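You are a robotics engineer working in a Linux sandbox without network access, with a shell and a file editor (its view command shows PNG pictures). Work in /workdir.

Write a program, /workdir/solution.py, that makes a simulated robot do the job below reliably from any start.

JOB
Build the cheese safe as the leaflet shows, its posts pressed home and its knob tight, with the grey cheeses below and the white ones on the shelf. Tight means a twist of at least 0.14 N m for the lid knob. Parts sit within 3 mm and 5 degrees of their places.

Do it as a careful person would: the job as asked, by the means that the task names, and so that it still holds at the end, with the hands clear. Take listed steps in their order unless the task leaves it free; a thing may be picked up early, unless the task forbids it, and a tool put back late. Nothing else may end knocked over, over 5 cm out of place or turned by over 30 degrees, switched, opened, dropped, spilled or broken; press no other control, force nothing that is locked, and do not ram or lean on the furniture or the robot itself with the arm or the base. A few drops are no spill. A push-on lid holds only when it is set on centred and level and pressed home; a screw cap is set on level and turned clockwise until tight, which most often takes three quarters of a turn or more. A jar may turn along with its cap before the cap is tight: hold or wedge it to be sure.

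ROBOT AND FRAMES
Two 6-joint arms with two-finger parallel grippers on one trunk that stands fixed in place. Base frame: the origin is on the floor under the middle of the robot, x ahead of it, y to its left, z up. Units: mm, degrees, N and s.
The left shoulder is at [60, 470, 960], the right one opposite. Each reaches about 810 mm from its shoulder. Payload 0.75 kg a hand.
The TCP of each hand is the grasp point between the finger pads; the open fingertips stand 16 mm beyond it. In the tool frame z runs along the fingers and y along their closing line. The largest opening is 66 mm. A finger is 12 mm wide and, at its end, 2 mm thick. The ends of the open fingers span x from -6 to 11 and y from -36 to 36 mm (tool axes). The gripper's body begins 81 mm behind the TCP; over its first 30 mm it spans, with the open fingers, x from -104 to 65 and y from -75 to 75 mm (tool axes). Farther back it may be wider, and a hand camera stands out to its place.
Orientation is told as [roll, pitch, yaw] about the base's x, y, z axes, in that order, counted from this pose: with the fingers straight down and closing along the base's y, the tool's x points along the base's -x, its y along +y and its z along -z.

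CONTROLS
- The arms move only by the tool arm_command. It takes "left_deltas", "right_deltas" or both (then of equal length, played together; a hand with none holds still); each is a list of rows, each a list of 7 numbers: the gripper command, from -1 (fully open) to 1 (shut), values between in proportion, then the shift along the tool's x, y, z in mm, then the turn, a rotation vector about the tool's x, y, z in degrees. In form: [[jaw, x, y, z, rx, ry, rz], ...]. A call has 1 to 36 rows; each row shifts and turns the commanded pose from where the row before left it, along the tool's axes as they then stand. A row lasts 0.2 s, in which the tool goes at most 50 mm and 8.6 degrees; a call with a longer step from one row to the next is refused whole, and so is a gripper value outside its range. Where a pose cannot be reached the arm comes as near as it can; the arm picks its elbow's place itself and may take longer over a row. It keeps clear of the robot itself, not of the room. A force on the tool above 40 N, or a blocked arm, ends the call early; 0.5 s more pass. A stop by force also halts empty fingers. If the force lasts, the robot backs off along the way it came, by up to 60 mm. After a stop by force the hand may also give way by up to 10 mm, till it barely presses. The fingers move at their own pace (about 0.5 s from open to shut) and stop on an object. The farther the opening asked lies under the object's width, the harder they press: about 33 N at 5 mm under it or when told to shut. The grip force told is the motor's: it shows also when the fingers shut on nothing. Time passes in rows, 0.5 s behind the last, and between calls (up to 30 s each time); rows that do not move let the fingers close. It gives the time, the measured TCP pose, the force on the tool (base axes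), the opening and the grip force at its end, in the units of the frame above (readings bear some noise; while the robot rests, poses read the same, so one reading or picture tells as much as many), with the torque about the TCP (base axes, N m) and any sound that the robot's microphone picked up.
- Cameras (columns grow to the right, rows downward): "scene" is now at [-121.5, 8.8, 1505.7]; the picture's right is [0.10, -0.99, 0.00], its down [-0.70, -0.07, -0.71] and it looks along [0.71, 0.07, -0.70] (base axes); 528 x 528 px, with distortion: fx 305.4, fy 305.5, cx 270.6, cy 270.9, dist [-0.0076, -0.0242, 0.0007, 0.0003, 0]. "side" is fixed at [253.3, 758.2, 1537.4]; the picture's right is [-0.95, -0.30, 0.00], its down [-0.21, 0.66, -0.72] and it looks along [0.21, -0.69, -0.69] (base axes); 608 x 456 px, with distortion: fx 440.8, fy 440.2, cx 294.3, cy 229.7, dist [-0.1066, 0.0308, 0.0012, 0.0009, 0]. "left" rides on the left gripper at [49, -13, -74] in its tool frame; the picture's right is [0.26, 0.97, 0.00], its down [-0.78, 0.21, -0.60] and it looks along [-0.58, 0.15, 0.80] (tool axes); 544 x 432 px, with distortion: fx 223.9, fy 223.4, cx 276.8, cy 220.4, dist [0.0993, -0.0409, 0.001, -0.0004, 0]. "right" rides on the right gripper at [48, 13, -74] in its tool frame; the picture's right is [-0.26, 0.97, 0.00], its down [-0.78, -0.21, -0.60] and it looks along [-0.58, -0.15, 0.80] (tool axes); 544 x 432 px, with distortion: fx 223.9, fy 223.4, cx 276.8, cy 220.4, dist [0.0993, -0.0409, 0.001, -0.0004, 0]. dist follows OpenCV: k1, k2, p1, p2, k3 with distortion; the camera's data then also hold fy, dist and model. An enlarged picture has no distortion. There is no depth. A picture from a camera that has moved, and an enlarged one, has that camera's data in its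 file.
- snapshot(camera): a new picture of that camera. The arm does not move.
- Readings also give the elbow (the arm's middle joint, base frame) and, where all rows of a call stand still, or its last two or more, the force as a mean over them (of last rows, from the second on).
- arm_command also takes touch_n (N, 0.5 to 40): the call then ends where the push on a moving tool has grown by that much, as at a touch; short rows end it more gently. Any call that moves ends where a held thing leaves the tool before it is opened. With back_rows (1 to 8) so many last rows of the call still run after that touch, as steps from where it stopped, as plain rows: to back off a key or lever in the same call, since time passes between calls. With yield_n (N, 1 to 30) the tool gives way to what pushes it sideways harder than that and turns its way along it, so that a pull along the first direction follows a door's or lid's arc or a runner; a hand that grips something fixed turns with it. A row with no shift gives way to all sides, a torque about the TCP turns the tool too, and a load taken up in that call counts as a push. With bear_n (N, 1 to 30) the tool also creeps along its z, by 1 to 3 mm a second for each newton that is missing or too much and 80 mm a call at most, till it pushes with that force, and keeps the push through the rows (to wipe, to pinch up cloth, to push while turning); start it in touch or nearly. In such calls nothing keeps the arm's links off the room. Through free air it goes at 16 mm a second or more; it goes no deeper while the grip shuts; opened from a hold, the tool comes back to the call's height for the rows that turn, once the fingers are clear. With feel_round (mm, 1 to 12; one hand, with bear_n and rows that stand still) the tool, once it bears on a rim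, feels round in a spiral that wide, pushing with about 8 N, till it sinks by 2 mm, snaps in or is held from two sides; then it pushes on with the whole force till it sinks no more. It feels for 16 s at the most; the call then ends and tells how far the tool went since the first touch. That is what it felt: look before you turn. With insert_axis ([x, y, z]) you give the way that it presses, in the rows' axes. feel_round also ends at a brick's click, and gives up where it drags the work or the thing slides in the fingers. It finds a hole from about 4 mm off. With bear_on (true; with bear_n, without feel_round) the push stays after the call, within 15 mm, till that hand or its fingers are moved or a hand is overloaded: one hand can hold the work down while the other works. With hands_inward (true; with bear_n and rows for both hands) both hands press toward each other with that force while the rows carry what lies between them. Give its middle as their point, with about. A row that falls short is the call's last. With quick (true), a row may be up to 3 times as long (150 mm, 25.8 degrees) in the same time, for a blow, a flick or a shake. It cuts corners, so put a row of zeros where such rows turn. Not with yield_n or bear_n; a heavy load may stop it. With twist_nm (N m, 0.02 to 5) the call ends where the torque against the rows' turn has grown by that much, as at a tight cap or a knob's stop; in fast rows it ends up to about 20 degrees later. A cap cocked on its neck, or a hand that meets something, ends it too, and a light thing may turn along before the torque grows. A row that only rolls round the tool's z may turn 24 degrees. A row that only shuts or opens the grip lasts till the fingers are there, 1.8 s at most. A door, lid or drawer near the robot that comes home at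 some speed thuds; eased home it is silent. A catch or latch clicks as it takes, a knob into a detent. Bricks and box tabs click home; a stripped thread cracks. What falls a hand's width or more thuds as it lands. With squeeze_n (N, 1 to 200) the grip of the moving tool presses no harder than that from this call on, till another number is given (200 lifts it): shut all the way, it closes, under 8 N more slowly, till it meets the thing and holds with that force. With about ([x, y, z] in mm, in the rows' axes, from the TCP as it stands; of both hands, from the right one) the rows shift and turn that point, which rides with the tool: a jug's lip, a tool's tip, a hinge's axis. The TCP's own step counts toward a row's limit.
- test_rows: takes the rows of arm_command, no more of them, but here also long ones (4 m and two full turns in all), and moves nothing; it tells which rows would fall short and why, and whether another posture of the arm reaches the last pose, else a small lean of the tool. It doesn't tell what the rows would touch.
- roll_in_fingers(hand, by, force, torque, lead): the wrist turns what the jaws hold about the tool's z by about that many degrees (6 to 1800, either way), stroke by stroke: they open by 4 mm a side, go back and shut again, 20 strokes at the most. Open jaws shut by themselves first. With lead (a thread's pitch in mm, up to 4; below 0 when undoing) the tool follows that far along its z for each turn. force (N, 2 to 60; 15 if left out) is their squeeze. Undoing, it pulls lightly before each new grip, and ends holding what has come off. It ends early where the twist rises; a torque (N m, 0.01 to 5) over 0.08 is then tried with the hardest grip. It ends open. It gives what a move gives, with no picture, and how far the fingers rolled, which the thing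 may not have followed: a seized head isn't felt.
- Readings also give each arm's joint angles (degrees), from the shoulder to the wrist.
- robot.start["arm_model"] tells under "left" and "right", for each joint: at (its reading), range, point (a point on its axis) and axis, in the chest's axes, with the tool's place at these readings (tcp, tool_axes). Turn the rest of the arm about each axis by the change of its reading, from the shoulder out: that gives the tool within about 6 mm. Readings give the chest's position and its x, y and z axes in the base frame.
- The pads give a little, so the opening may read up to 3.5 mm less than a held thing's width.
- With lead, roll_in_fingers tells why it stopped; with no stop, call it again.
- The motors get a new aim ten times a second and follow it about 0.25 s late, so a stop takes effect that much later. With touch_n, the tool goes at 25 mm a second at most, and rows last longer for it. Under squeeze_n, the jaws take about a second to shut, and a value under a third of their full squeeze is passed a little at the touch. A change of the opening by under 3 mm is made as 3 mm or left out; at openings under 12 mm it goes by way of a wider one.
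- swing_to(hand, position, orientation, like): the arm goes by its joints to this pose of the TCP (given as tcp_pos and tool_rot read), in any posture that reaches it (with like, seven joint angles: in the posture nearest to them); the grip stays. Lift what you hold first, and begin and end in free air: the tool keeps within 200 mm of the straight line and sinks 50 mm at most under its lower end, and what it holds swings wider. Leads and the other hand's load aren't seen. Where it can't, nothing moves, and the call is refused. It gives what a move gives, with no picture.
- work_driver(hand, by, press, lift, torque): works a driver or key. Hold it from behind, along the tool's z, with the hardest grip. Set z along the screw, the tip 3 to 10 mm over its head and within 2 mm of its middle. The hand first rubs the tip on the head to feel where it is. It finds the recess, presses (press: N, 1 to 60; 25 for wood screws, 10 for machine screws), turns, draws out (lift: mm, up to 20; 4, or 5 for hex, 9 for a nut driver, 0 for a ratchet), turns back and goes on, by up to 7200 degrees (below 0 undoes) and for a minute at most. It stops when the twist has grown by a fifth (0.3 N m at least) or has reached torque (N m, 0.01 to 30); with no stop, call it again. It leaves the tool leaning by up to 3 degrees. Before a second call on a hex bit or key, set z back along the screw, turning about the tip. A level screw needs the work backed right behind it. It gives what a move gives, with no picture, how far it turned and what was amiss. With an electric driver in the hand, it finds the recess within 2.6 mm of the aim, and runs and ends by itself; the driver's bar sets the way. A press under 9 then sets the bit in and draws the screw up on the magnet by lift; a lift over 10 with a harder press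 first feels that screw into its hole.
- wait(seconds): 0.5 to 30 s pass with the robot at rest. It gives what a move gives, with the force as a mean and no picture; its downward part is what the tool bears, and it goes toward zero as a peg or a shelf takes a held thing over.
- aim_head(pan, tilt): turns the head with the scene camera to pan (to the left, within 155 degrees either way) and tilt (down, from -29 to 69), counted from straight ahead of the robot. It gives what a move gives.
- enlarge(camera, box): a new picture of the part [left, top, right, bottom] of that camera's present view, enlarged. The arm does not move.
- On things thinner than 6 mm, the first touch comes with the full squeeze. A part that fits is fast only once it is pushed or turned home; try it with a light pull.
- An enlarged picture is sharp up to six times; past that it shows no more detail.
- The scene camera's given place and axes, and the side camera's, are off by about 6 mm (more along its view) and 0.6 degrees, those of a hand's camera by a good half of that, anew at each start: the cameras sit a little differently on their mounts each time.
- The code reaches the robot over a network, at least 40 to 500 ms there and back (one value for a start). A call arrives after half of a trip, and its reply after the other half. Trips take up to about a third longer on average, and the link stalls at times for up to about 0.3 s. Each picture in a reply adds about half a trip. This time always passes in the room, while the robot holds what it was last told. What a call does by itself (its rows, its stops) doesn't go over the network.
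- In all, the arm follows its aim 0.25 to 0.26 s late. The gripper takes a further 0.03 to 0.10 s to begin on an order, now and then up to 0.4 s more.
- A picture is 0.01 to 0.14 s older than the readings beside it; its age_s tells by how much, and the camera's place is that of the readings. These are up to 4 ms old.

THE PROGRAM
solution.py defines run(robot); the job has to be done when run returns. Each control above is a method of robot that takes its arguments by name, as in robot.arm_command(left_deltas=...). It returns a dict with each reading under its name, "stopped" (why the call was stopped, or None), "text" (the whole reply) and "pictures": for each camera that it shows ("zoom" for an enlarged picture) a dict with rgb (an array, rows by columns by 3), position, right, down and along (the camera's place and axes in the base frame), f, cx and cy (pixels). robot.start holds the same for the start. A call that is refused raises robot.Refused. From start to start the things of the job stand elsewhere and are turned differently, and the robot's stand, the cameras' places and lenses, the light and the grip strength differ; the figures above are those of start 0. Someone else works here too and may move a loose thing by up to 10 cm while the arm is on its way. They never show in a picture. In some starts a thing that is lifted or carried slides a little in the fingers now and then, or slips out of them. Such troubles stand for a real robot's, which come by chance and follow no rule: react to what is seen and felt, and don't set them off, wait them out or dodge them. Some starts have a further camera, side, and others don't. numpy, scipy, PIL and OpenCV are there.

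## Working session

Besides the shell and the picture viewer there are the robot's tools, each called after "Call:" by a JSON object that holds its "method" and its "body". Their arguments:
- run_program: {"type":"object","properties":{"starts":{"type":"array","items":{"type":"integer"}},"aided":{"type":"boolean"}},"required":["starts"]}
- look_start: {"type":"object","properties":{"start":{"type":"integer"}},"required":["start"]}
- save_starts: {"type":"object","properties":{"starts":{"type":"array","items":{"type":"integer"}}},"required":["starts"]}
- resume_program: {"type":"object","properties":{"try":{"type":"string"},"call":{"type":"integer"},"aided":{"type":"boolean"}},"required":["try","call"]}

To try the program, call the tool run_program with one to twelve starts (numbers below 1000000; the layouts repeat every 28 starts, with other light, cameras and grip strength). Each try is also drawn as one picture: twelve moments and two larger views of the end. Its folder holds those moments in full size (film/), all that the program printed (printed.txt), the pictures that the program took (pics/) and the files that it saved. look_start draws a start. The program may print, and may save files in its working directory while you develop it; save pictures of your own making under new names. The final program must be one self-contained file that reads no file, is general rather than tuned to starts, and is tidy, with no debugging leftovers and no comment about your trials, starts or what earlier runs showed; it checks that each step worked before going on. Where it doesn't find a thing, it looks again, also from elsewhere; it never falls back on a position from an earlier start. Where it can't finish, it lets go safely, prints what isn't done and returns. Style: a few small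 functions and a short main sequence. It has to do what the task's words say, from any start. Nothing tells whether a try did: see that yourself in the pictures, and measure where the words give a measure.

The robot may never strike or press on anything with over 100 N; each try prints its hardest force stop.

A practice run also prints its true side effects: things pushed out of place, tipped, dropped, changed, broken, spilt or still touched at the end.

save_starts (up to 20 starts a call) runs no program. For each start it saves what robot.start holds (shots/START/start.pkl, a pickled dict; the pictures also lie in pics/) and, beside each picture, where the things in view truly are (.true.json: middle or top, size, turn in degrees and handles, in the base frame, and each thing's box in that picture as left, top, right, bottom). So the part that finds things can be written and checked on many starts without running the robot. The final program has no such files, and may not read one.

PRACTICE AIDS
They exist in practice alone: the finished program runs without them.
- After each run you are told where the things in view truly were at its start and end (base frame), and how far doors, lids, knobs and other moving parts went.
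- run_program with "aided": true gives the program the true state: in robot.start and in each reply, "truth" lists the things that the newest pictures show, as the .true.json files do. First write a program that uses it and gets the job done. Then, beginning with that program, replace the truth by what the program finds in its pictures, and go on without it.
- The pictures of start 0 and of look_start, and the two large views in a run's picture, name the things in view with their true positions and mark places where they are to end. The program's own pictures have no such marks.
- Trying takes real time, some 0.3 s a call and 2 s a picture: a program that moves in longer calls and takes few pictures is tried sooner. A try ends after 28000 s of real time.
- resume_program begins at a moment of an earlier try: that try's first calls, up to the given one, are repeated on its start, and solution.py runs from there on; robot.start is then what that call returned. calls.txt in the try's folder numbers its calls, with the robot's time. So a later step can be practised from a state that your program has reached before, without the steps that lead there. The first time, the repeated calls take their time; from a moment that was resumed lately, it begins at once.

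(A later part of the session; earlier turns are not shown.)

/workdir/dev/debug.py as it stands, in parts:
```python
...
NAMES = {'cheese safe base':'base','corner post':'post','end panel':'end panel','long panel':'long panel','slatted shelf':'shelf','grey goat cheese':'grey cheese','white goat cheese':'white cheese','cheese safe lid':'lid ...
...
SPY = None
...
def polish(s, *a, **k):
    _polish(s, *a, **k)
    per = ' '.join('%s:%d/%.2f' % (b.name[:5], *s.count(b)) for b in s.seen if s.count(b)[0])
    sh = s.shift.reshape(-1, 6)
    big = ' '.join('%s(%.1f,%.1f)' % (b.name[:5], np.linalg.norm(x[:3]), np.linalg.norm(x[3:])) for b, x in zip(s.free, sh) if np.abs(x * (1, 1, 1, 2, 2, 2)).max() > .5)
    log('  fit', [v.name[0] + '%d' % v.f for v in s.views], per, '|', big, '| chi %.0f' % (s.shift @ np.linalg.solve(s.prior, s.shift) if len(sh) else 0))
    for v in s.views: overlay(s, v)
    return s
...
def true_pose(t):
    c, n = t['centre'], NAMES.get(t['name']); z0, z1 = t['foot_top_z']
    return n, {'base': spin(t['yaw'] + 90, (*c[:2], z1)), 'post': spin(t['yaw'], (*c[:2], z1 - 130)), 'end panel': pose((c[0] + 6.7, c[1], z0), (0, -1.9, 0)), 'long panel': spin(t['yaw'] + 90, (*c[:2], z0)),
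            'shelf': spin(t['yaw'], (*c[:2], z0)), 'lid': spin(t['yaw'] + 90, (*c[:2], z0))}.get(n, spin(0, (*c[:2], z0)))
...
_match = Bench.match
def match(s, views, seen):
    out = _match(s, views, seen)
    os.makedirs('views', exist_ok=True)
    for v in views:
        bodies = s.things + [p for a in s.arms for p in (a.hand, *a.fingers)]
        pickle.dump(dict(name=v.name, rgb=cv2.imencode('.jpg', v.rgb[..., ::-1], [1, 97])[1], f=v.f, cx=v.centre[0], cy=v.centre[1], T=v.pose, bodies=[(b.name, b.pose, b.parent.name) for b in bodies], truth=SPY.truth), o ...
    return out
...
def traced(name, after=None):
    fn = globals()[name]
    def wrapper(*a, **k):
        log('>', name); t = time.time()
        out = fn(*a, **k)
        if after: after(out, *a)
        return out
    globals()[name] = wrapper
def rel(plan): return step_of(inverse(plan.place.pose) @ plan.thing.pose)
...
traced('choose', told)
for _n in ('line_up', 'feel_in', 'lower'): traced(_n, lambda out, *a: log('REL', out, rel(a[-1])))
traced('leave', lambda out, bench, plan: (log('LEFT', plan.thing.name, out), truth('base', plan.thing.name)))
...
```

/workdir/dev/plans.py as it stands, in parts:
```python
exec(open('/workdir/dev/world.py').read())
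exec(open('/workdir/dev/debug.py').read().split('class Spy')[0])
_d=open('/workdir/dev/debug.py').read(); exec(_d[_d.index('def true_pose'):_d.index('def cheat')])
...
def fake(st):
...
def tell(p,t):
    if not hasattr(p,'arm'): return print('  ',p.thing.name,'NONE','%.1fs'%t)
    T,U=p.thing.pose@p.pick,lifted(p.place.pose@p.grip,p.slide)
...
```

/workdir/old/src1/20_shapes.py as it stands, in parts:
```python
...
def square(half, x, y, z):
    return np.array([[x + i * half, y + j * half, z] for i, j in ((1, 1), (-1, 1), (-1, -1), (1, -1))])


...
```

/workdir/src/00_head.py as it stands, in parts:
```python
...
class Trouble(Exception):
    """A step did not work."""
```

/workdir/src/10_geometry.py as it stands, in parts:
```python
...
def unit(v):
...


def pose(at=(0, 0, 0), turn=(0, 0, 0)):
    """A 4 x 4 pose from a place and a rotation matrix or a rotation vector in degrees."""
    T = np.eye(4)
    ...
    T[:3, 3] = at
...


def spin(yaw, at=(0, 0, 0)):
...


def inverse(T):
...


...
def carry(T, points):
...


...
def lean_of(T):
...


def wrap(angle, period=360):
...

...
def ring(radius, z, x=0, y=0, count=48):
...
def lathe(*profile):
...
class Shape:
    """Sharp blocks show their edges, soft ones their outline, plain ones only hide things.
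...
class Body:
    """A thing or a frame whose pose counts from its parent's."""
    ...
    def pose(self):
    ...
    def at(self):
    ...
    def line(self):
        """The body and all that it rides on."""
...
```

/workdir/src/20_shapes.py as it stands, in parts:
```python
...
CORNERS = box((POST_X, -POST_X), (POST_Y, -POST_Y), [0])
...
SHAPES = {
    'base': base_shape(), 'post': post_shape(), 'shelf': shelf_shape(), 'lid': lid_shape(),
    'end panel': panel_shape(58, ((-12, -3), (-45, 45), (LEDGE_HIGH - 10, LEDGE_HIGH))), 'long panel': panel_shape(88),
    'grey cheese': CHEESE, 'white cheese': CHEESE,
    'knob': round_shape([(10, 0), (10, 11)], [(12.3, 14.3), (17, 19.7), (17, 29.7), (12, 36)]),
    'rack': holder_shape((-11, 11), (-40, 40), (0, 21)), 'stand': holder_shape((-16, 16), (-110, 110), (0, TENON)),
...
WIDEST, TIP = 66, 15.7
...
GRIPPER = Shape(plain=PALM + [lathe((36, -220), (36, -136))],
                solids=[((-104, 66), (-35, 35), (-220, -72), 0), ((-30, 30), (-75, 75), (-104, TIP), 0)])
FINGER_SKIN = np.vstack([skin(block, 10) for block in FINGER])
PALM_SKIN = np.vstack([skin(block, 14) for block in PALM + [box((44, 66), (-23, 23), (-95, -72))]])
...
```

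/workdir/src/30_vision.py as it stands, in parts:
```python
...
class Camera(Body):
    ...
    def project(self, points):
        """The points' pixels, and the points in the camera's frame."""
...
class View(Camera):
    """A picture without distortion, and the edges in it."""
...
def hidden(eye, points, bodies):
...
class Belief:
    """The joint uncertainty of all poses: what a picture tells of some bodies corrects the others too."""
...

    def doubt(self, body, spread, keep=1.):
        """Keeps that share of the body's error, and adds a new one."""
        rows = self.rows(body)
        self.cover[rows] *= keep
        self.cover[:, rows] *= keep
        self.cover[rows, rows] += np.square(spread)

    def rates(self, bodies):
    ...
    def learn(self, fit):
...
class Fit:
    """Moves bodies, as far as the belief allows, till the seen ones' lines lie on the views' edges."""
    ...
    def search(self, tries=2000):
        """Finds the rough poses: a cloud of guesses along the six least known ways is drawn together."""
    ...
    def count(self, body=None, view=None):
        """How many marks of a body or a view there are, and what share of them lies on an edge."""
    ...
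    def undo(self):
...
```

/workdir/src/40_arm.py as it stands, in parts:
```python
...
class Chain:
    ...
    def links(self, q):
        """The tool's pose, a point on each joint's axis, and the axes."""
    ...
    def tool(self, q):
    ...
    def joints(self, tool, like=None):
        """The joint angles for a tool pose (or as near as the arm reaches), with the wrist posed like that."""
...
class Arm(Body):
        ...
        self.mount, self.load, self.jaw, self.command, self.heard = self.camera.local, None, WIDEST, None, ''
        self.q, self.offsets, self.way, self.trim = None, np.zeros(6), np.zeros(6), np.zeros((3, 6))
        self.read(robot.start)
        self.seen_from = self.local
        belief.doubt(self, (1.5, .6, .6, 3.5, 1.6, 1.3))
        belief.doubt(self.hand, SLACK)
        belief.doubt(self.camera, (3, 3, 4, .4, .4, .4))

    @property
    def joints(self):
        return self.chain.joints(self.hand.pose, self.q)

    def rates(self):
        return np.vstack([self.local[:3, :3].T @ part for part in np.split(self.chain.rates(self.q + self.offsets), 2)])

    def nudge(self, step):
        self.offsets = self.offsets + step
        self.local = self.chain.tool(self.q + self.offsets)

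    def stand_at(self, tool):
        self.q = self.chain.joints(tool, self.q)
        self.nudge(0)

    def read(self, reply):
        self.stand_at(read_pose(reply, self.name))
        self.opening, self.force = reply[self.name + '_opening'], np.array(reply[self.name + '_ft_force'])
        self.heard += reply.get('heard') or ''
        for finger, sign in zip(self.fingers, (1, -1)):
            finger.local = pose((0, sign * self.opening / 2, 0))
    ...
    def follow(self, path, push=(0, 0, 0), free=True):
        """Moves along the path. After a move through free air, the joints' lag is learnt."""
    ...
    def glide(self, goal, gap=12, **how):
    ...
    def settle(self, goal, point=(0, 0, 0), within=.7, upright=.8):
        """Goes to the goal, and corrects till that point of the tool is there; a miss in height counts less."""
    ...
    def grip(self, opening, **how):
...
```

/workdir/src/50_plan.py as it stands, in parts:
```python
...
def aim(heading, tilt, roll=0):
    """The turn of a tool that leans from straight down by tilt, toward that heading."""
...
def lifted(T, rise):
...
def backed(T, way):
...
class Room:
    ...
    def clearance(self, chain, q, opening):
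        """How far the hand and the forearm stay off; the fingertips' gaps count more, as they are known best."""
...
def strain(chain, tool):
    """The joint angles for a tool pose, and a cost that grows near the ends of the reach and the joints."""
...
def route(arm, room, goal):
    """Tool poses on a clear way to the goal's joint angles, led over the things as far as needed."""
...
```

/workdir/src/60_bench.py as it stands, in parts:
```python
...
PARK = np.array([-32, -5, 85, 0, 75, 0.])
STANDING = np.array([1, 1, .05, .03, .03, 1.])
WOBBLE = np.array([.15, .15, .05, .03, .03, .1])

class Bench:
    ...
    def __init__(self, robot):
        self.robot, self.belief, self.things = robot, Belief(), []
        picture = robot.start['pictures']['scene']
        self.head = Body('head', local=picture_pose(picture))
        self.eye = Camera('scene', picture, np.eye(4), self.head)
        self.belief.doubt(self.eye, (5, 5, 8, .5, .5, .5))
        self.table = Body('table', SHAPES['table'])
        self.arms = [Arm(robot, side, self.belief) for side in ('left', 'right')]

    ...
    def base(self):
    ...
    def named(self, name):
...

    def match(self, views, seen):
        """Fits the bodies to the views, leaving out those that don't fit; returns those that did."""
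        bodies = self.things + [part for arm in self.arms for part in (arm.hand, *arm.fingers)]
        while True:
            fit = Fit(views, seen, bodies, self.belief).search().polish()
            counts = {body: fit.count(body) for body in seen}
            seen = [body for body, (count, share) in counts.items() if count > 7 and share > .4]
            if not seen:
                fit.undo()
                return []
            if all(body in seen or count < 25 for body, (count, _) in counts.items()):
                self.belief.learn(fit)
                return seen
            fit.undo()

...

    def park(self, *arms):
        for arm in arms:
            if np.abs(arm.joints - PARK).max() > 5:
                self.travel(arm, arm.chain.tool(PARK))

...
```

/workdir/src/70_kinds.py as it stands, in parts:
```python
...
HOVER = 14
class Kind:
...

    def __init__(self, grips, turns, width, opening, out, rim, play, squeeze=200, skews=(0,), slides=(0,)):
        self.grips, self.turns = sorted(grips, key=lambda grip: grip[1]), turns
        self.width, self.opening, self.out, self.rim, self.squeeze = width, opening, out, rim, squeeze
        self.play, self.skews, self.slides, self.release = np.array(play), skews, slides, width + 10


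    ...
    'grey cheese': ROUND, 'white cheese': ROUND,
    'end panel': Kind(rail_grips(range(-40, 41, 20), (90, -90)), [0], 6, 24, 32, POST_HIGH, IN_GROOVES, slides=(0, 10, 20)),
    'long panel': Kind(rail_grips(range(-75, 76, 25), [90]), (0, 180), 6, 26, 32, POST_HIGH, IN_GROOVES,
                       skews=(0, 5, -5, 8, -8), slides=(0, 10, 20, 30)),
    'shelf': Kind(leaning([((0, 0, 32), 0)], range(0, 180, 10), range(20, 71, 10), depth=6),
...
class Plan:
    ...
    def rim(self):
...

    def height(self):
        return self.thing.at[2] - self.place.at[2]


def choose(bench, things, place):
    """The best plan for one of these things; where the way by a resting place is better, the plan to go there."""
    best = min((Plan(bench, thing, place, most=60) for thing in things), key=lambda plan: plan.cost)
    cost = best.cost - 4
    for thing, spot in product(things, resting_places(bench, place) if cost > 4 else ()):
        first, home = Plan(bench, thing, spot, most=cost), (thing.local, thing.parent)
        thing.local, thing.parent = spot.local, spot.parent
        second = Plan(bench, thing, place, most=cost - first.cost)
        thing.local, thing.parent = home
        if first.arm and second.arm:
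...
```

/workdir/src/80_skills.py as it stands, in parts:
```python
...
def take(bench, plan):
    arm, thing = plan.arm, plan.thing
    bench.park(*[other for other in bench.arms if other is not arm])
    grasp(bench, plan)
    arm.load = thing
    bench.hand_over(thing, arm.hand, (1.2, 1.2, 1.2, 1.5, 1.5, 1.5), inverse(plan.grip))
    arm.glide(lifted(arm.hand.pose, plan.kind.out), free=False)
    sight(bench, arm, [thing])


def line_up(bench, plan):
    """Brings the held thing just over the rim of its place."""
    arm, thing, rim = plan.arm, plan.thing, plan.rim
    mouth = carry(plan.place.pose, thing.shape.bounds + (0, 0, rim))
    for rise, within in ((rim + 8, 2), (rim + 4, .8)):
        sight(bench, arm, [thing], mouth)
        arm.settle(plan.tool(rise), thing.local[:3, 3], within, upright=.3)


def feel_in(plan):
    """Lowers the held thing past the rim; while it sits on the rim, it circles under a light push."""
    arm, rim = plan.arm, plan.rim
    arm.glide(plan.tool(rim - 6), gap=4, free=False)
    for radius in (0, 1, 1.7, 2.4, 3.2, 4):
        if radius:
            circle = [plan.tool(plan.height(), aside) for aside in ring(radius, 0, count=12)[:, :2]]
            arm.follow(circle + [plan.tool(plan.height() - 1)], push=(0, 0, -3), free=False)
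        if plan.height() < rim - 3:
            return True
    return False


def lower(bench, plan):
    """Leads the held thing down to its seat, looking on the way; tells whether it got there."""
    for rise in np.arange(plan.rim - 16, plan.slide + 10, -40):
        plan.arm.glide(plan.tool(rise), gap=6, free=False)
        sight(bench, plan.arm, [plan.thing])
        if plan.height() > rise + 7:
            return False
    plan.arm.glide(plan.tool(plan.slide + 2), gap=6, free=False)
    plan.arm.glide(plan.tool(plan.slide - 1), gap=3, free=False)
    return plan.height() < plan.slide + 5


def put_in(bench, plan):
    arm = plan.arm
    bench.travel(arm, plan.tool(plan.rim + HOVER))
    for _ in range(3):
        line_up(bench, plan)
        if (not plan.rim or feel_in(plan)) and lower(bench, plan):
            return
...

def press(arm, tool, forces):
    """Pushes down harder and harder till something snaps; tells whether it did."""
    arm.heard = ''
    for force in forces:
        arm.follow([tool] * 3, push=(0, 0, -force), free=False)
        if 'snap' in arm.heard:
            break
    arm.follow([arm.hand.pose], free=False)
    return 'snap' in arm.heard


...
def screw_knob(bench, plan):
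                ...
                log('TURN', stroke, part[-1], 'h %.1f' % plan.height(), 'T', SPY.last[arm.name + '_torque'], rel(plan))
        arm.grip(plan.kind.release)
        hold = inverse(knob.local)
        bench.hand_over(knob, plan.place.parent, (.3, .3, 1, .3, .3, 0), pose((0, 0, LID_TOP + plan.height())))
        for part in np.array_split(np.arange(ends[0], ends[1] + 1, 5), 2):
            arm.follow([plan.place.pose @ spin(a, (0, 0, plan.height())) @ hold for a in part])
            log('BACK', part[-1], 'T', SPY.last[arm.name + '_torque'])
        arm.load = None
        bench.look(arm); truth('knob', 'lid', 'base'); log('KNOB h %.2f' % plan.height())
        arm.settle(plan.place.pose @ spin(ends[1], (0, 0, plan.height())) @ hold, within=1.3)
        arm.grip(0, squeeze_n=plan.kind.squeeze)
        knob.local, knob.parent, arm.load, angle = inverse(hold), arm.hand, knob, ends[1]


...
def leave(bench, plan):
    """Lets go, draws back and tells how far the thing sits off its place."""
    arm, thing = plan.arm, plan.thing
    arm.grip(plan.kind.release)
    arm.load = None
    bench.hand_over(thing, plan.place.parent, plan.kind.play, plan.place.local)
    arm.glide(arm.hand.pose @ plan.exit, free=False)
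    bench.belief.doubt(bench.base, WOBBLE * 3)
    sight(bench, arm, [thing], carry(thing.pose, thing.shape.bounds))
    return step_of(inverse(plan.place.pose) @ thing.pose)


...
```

View /workdir/start0/pics/000_scene.png

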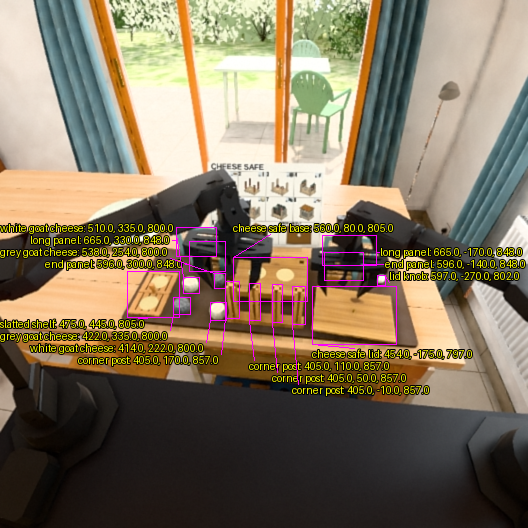

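```bash
cd /workdir; cp -r src old/src_016; python3 - <<'E'
import re
def sub(f,a,b,c=1):
    s=open(f).read(); assert a in s,(f,a); open(f,'w').write(s.replace(a,b) if c==0 else s.replace(a,b,c))
sub('src/20_shapes.py',"FINGER_SKIN =","LIMB = Shape(plain=[lathe((40, 0), (40, 300))], solids=[((-40, 40), (-40, 40), (0, 300), 40)])\nFINGER_SKIN =")
sub('src/30_vision.py','''    def doubt(self, body, spread, keep=1.):
        """Keeps that share of the body's error, and adds a new one."""
        rows = self.rows(body)
        self.cover[rows] *= keep
        self.cover[:, rows] *= keep
        self.cover[rows, rows] += np.square(spread)
''','''    def doubt(self, body, spread, keep=1., frame=None):
        """Keeps that share of the body's error, and adds a new one, along and about the axes of the frame."""
        rows, T = self.rows(body), np.eye(4) if frame is None else inverse(body.pose) @ frame
        root = np.kron(np.eye(2), T[:3, :3])
        root[:3, 3:] = np.radians(np.cross(T[:3, 3], T[:3, :3].T).T)
        self.cover[rows] *= keep
        self.cover[:, rows] *= keep
        self.cover[np.ix_(rows, rows)] += (root * np.square(spread)) @ root.T
''')
sub('src/40_arm.py','''    def rates(self):
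        return np.vstack([self.local''','''    @property
    def parts(self):
        _, points, axes = self.chain.links(self.q + self.offsets)
        ways = unit(np.diff(points[1:4], axis=0))
        limbs = [pose(at, np.c_[np.cross(axes[1], way), axes[1], way]) for at, way in zip(points[1:], ways)]
        return [self.hand, *self.fingers] + [Body('limb', LIMB, T) for T in limbs]

    @property
    def pinch(self):
        return self.hand.pose @ pose((3, 0, 6))

    def rates(self):
        return np.vstack([self.local''')
s=open('src/60_bench.py').read()
a,b=s.index('    def match('),s.index('    def park(')
s=s[:a]+'''    def other(self, arm):
        return self.arms[arm is self.arms[0]]

    def match(self, views, seen, least=.4):
        """Fits the bodies to the views, leaving out those that don't fit; returns those that did."""
        bodies = self.things + [part for arm in self.arms for part in arm.parts]
        while True:
            fit = Fit(views, seen, bodies, self.belief).search().polish()
            counts = {body: fit.count(body) for body in seen}
            seen = [body for body, (count, share) in counts.items() if count > 7 and share > least]
            if seen and all(body in seen or count < 25 for body, (count, _) in counts.items()):
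                self.belief.learn(fit)
                return seen
            fit.undo()
            if not seen:
                return []

    def seek(self, views, thing, spread, frame=None):
        """Looks for a thing with more and more doubt of its pose."""
        for scale, least in ((1, .7), (4, .65), (1, .45)):
            before = self.belief.cover.copy()
            self.belief.doubt(thing, scale * spread, frame=frame)
            if self.match(views, [thing], least):
                return [thing]
            self.belief.cover = before
        return []

    def panorama(self):
        """Three enlarged pictures side by side, which show the whole work top."""
        wide, side = self.eye.size[0], self.eye.size[0] / 3
        top = round(self.eye.project(carry(self.table.pose, [(490, 0, 30)]))[0][0, 1] - side / 2)
        tiles = [self.robot.enlarge(camera='scene', box=[k * side, top, (k + 1) * side, top + side])['pictures']['zoom']
                 for k in (0, 2, 1)]
        whole = {**tiles[2], 'cx': tiles[2]['cx'] + wide, 'rgb': np.tile(tiles[2]['rgb'], (1, 3, 1))}
        for tile in tiles:
            s = whole['f'] / tile['f']
            warp = np.array([[s, 0, whole['cx'] - s * tile['cx']], [0, s, whole['cy'] - s * tile['cy']]])
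            cv2.warpAffine(tile['rgb'], warp, whole['rgb'].shape[1::-1], whole['rgb'], borderMode=cv2.BORDER_TRANSPARENT)
        return View(whole, self.eye)

    def look(self, arm, points=None):
        """Corrects the poses of the hand, its load and the things; the head and a watching hand look at the points."""
        views, found = [arm.view()], []
        if points is not None:
            views += [self.view(points)] + [other.view(points) for other in self.arms if other is self.watcher]
        for view in views:
            found += self.match([view], [thing for thing in self.things if thing is not arm.load])
        return found + (self.seek(views, arm.load, SLIP, arm.pinch) if arm.load else [])

    def travel(self, arm, tool):
        self.watcher = None if self.watcher is arm else self.watcher
        arm.follow(route(arm, self.room(arm.load, self.other(arm).parts), arm.chain.joints(tool)))

    def watch(self, arm, points, tool):
        """Brings the idle hand to where it sees the points from another side than the working hand, bound for the tool pose."""
        other, middle, spots = self.other(arm), points.mean(0), []
        room, sight = self.room(extra=arm.parts + [Body('hand', GRIPPER, tool)]), unit(middle - arm.camera.at)
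        for heading, tilt, far in product(range(-120, 121, 15), (45, 55, 65, 75), (170, 220)):
            spot = backed(pose(middle + (0, 0, 35), aim(heading, tilt, 180)), far)
            (q, cost), eye = strain(other.chain, spot), (spot @ other.mount)[:3, 3]
            if cost < 1 and room.clearance(other.chain, q, WIDEST) > 35:
                spots.append((cost + 3 * hidden(eye, points, arm.parts).mean() + (unit(middle - eye) @ sight) ** 2, spot))
        if spots:
            other.jaw = WIDEST
            self.travel(other, min(spots, key=lambda spot: spot[0])[1])
            self.watcher = other

'''+s[b:]
s=s.replace("self.robot, self.belief, self.things = robot, Belief(), []","self.robot, self.belief, self.things, self.watcher = robot, Belief(), [], None")
s=s.replace("WOBBLE = np","SLIP = np.array([1, .3, 1, .8, 2, .8])\nWOBBLE = np")
open('src/60_bench.py','w').write(s)

s=open('src/80_skills.py').read()
a,b=s.index('def line_up('),s.index('def press(')
s=s[:a]+'''def line_up(bench, plan):
    """Brings the held thing just over the rim of its place."""
    arm, rise = plan.arm, plan.rim + 8
    for _ in range(5):
        sight(bench, arm, [plan.thing], plan.outline(rise))
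        if rise < plan.rim + 8 and plan.astray() < 1.2:
            break
        rise = plan.rim + (4 if plan.astray() < 3 else 8)
        arm.settle(plan.tool(rise), plan.thing.local[:3, 3], upright=.3)


def sink(bench, plan, rise):
    """Lowers the held thing to that height; while it sticks, it circles under a light push. Tells whether it got there."""
    arm = plan.arm
    arm.glide(plan.tool(rise), gap=5, free=False)
    for radius in (0, 1, 1.8, 2.6, 3.5):
        if radius:
            circle = [plan.tool(plan.height(), aside) for aside in ring(radius, 0, count=12)[:, :2]]
            arm.follow(circle + [plan.tool(rise)], push=(0, 0, -2), free=False)
        bench.belief.doubt(bench.base, WOBBLE * 3)
        sight(bench, arm, [plan.thing], plan.outline(rise))
        if lean_of(plan.thing.pose) > 6:
            return False
        if plan.height() < max(rise, plan.slide) + 3.5:
            return True
    return False


def lower(bench, plan):
    """Leads the held thing past the rim and down to its seat; tells whether it got there."""
    for rise in plan.rim - np.array([7, 20, 50, 90]):
        if rise > plan.slide + 4:
            if not sink(bench, plan, rise):
                return False
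            if plan.kind.guide:
                plan.arm.grip(0, squeeze_n=plan.kind.guide)
    return sink(bench, plan, plan.slide - 1)


def put_in(bench, plan):
    arm = plan.arm
    bench.travel(arm, plan.tool(plan.rim + HOVER))
    bench.watch(arm, plan.outline(plan.rim), plan.tool(plan.slide))
    for _ in range(3):
        line_up(bench, plan)
        if lower(bench, plan):
            return
        arm.grip(0, squeeze_n=plan.kind.squeeze)
        arm.glide(lifted(arm.hand.pose, plan.rim + HOVER - plan.height()), free=False)
    raise Trouble(f'the {plan.thing.name} does not go in')


'''+s[b:]
s=s.replace("bench.park(*[other for other in bench.arms if other is not arm])","bench.park(bench.other(arm))")
s=s.replace('''                line_up(bench, plan)
                log('IN', feel_in(plan), plan.height())''','''                bench.watch(plan.arm, plan.outline(plan.rim), plan.tool())
                line_up(bench, plan)
                log('IN', sink(bench, plan, 4), plan.height())''')
s=s.replace("bench.look(arm); truth","bench.look(arm, plan.outline(0)); truth")
s=s.replace("sight(bench, arm, [thing], carry(thing.pose, thing.shape.bounds))","sight(bench, arm, [thing], plan.outline(0))")
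open('src/80_skills.py','w').write(s)

sub('src/70_kinds.py','''    def height(self):
        return self.thing.at[2] - self.place.at[2]
''','''    def height(self):
        return self.thing.at[2] - self.place.at[2]

    def astray(self):
        """How far the thing's corners lie aside from the line over its place."""
        corners = self.thing.shape.bounds
        return np.linalg.norm((carry(self.thing.pose, corners) - carry(self.place.pose, corners))[:, :2], axis=1).max()

    def outline(self, rise):
        """Points around the thing so far over its place, and around the rim."""
        corners = self.thing.shape.bounds + np.sign(self.thing.shape.bounds - self.thing.shape.bounds.mean(0)) * 20
        return carry(lifted(self.place.pose, rise), corners)
''')
sub('src/70_kinds.py',"squeeze=200, skews=(0,), slides=(0,)):","squeeze=200, guide=0, skews=(0,), slides=(0,)):")
sub('src/70_kinds.py',"self.play, self.skews, self.slides, self.release = np.array(play), skews, slides, width + 10","self.play, self.guide, self.skews, self.slides, self.release = np.array(play), guide, skews, slides, width + 10")
sub('src/70_kinds.py',"IN_GROOVES, slides=(0, 10, 20))","IN_GROOVES,\n                      guide=10, slides=(0, 10, 20))")
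sub('src/70_kinds.py',"                       skews=(0, 5","                       guide=10, skews=(0, 5")
sub('dev/debug.py',"for _n in ('line_up', 'feel_in', 'lower'): traced(_n, lambda out, *a: log('REL', out, rel(a[-1])))","""for _n in ('line_up', 'sink'): traced(_n, lambda out, *a: (log('REL', out, a[2:], rel(a[1])), near_truth(a[1])))
def near_truth(plan):
    c = carry(plan.thing.pose, plan.thing.shape.bounds.mean(0)); ts = [t for t in SPY.truth or [] if NAMES.get(t['name']) == plan.thing.name]; tb = [t for t in SPY.truth or [] if NAMES.get(t['name']) == 'base']
    if ts and tb:
        t = min(ts, key=lambda t: np.linalg.norm(t['centre'] - c)); B = plan.place.line()[-2].pose
        log('   TRUE in base', carry(inverse(true_pose(tb[0])[1]), t['centre']).round(1), 'tilt', t['tilt'], 'yaw', wrap(t['yaw'] - tb[0]['yaw'], 90), '| believed', carry(inverse(B), c).round(1), '| base', tb[0]['centre'], tb[0]['yaw'], B[:3, 3].round(1))
traced('Bench_watch') if 0 else None""")
sub('dev/debug.py',"[p for a in s.arms for p in (a.hand, *a.fingers)]","[p for a in s.arms for p in (a.hand, *a.fingers)]")
sub('dev/debug.py',"def match(s, views, seen):\n    out = _match(s, views, seen)","def match(s, views, seen, *a):\n    out = _match(s, views, seen, *a)")
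E
sed -i "/Bench_watch/d" dev/debug.py; ./mk.sh dev/debug.py dev/exp.py
cat > /tmp/t.py <<'E'
exec(open('/workdir/dev/plans.py').read().split("if __name__")[0])
def log(*a): pass
for st in (3,1,22):
    b=fake(st); base=b.base
    for c,p in zip(CORNERS,b.named('post')): p.local,p.parent=pose(c),base
    base.local=pose((-41,0,0))@base.local
    def trav(arm,tool): print('     watcher',arm.name,tool[:3,3].round(),'head %.0f tilt %.0f'%(np.degrees(np.arctan2(tool[1,2],tool[0,2])),180-lean_of(tool)),arm.chain.joints(tool).round())
    b.travel=trav
    for name,local in [('grey cheese',pose((0,-45,0))),('end panel',spin(90,(0,95,0))),('end panel',spin(-90,(0,-95,0))),('shelf',spin(90,(0,0,64))),('long panel',pose((65,0,0))),('long panel',pose((-65,0,0))),('lid',pose((0,0,124)))]:
        T=[x for x in b.named(name) if x.parent is b.table]; p=choose(b,T,Body(name,SHAPES[name],local,base)); tell(p,0)
        p.thing.local,p.thing.parent=inverse(p.grip),p.arm.hand; p.arm.stand_at(p.tool(p.rim+HOVER))
        t=time.time(); b.watch(p.arm,p.outline(p.rim),p.tool(p.slide))
        p.arm.stand_at(p.arm.chain.tool(PARK)); p.thing.local,p.thing.parent=local,base
E
python3 /tmp/t.py
```

```text
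   grey cheese l cost 1.8 grip [-4.  7. 22.] tilt 44 roll 180 head -60 -90 spare 314 35 34 slide 0 0.0s
     watcher right [ 464. -220.  934.] head 75 tilt 75 [ 10.  22. 118. 100.  62.  41.]
   end panel l cost 1.6 grip [ -0.   6. 124.] tilt 30 roll 180 head -87 -0 spare 48 86 25 slide 0 0.0s
     watcher right [ 464.  -85. 1112.] head 75 tilt 75 [29. 11. 94. 84. 44. 83.]
   end panel r cost 2.6 grip [ -0.  -7. 122.] tilt 40 roll 180 head 88 -0 spare 44 68 14 slide 0 0.0s
     watcher left [ 464.  145. 1112.] head -75 tilt 75 [ 21.   6. 101.  84.  51.  80.]
   shelf l cost 1.2 grip [ 2.  6. 35.] tilt 40 roll 180 head -110 -20 spare 142 77 54 slide 0 0.0s
     watcher right [ 464. -175. 1069.] head 75 tilt 75 [ 17.   8. 108.  89.  55.  69.]
   long panel l cost 11.1 grip [  0.  83. 119.] tilt 70 roll 180 head -82 -90 spare 22 49 21 slide 30 0.0s
     watcher right [ 532. -163. 1148.] head 75 tilt 65 [ 17.  17.  72.  61.  61. 106.]
   long panel r cost 8.8 grip [ -0. -58. 120.] tilt 60 roll 180 head 82 90 spare 23 117 76 slide 20 0.0s
     watcher left [ 399.  235. 1112.] head -75 tilt 75 [ 10.  -9. 119.  83.  62.  75.]
   lid r cost 2.2 grip [-3. -9. 30.] tilt 44 roll 180 head 73 70 spare 248 37 31 slide 0 0.0s
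     watcher left [ 464.  235. 1064.] head -75 tilt 75 [  8.   6. 111.  86.  63.  67.]
   grey cheese l cost 1.2 grip [ 1.  7. 23.] tilt 36 roll 180 head -100 -90 spare 256 76 74 slide 0 0.0s
     watcher right [ 464. -120.  934.] head 75 tilt 75 [ 25.  26. 111. 110.  52.  42.]
   end panel l cost 1.3 grip [ -0.   6. 124.] tilt 30 roll 180 head -87 -0 spare 59 146 78 slide 0 0.0s
     watcher right [ 464.   15. 1112.] head 75 tilt 75 [40. 22. 78. 78. 34. 94.]
   end panel r cost 7.2 grip [ -0. -46. 124.] tilt 70 roll 0 head 89 -0 spare 50 47 17 slide 20 0.0s
     watcher left [ 519.  204. 1099.] head -90 tilt 75 [ 9. 23. 79. 77. 78. 80.]
   shelf l cost 1.0 grip [ 0.  6. 35.] tilt 40 roll 180 head -90 -0 spare 161 121 96 slide 0 0.0s
     watcher right [ 464.  -75. 1069.] head 75 tilt 75 [30. 15. 98. 92. 43. 73.]
   long panel l cost 10.5 grip [  0.   8. 120.] tilt 60 roll 180 head -82 -90 spare 17 50 12 slide 10 0.0s
     watcher right [ 529.  -75. 1112.] head 75 tilt 75 [26. 23. 77. 78. 48. 91.]
   long panel r cost 10.6 grip [ -0. -83. 120.] tilt 60 roll 180 head 82 90 spare 15 70 34 slide 30 0.0s
     watcher left [ 414.  279. 1127.] head -75 tilt 65 [  3.  -9. 109.  67.  69.  88.]
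   lid r cost 3.5 grip [-3. -6. 33.] tilt 52 roll 0 head 60 60 spare 241 33 28 slide 0 0.0s
     watcher left [ 442.  300. 1064.] head -75 tilt 75 [ -3.   2. 117.  82.  72.  64.]
   grey cheese r cost 3.7 grip [-5. -6. 22.] tilt 44 roll 180 head 50 -40 spare 36 38 37 slide 0 0.0s
     watcher left [464.  90. 934.] head -75 tilt 75 [ 29.  28. 108. 113.  49.  42.]
   end panel l cost 4.6 grip [ -0.   7. 121.] tilt 50 roll 180 head -88 -0 spare 43 55 10 slide 10 0.0s
     watcher right [ 464. -185. 1112.] head 75 tilt 75 [ 16.   4. 103.  83.  57.  78.]
   end panel r cost 1.4 grip [ -0.  -6. 124.] tilt 30 roll 180 head 87 0 spare 55 112 48 slide 0 0.0s
     watcher left [ 464.   45. 1112.] head -75 tilt 75 [34. 15. 89. 83. 40. 87.]
   shelf l cost 8.2 grip [-1. -2. 38.] tilt 50 roll 0 head 60 -30 spare 148 33 14 slide 0 0.0s
     watcher right [ 562. -229. 1056.] head 105 tilt 75 [ 6. 45. 49. 74. 98. 84.]
   long panel r cost 11.3 grip [ -0. -58. 120.] tilt 60 roll 180 head 82 90 spare 18 45 9 slide 20 0.0s
     watcher left [ 529.  135. 1112.] head -75 tilt 75 [20. 18. 84. 80. 54. 86.]
   long panel l cost 9.0 grip [  0.  58. 120.] tilt 60 roll 180 head -82 -90 spare 20 94 55 slide 20 0.0s
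     watcher right [ 412. -229. 1099.] head 75 tilt 75 [ 10.  -6. 118.  85.  61.  72.]
   lid r cost 1.9 grip [-3. -7. 32.] tilt 28 roll 180 head -115 70 spare 163 47 40 slide 0 0.0s
     watcher left [ 464.  135. 1064.] head -75 tilt 75 [ 23.  10. 105.  91.  50.  69.]
```

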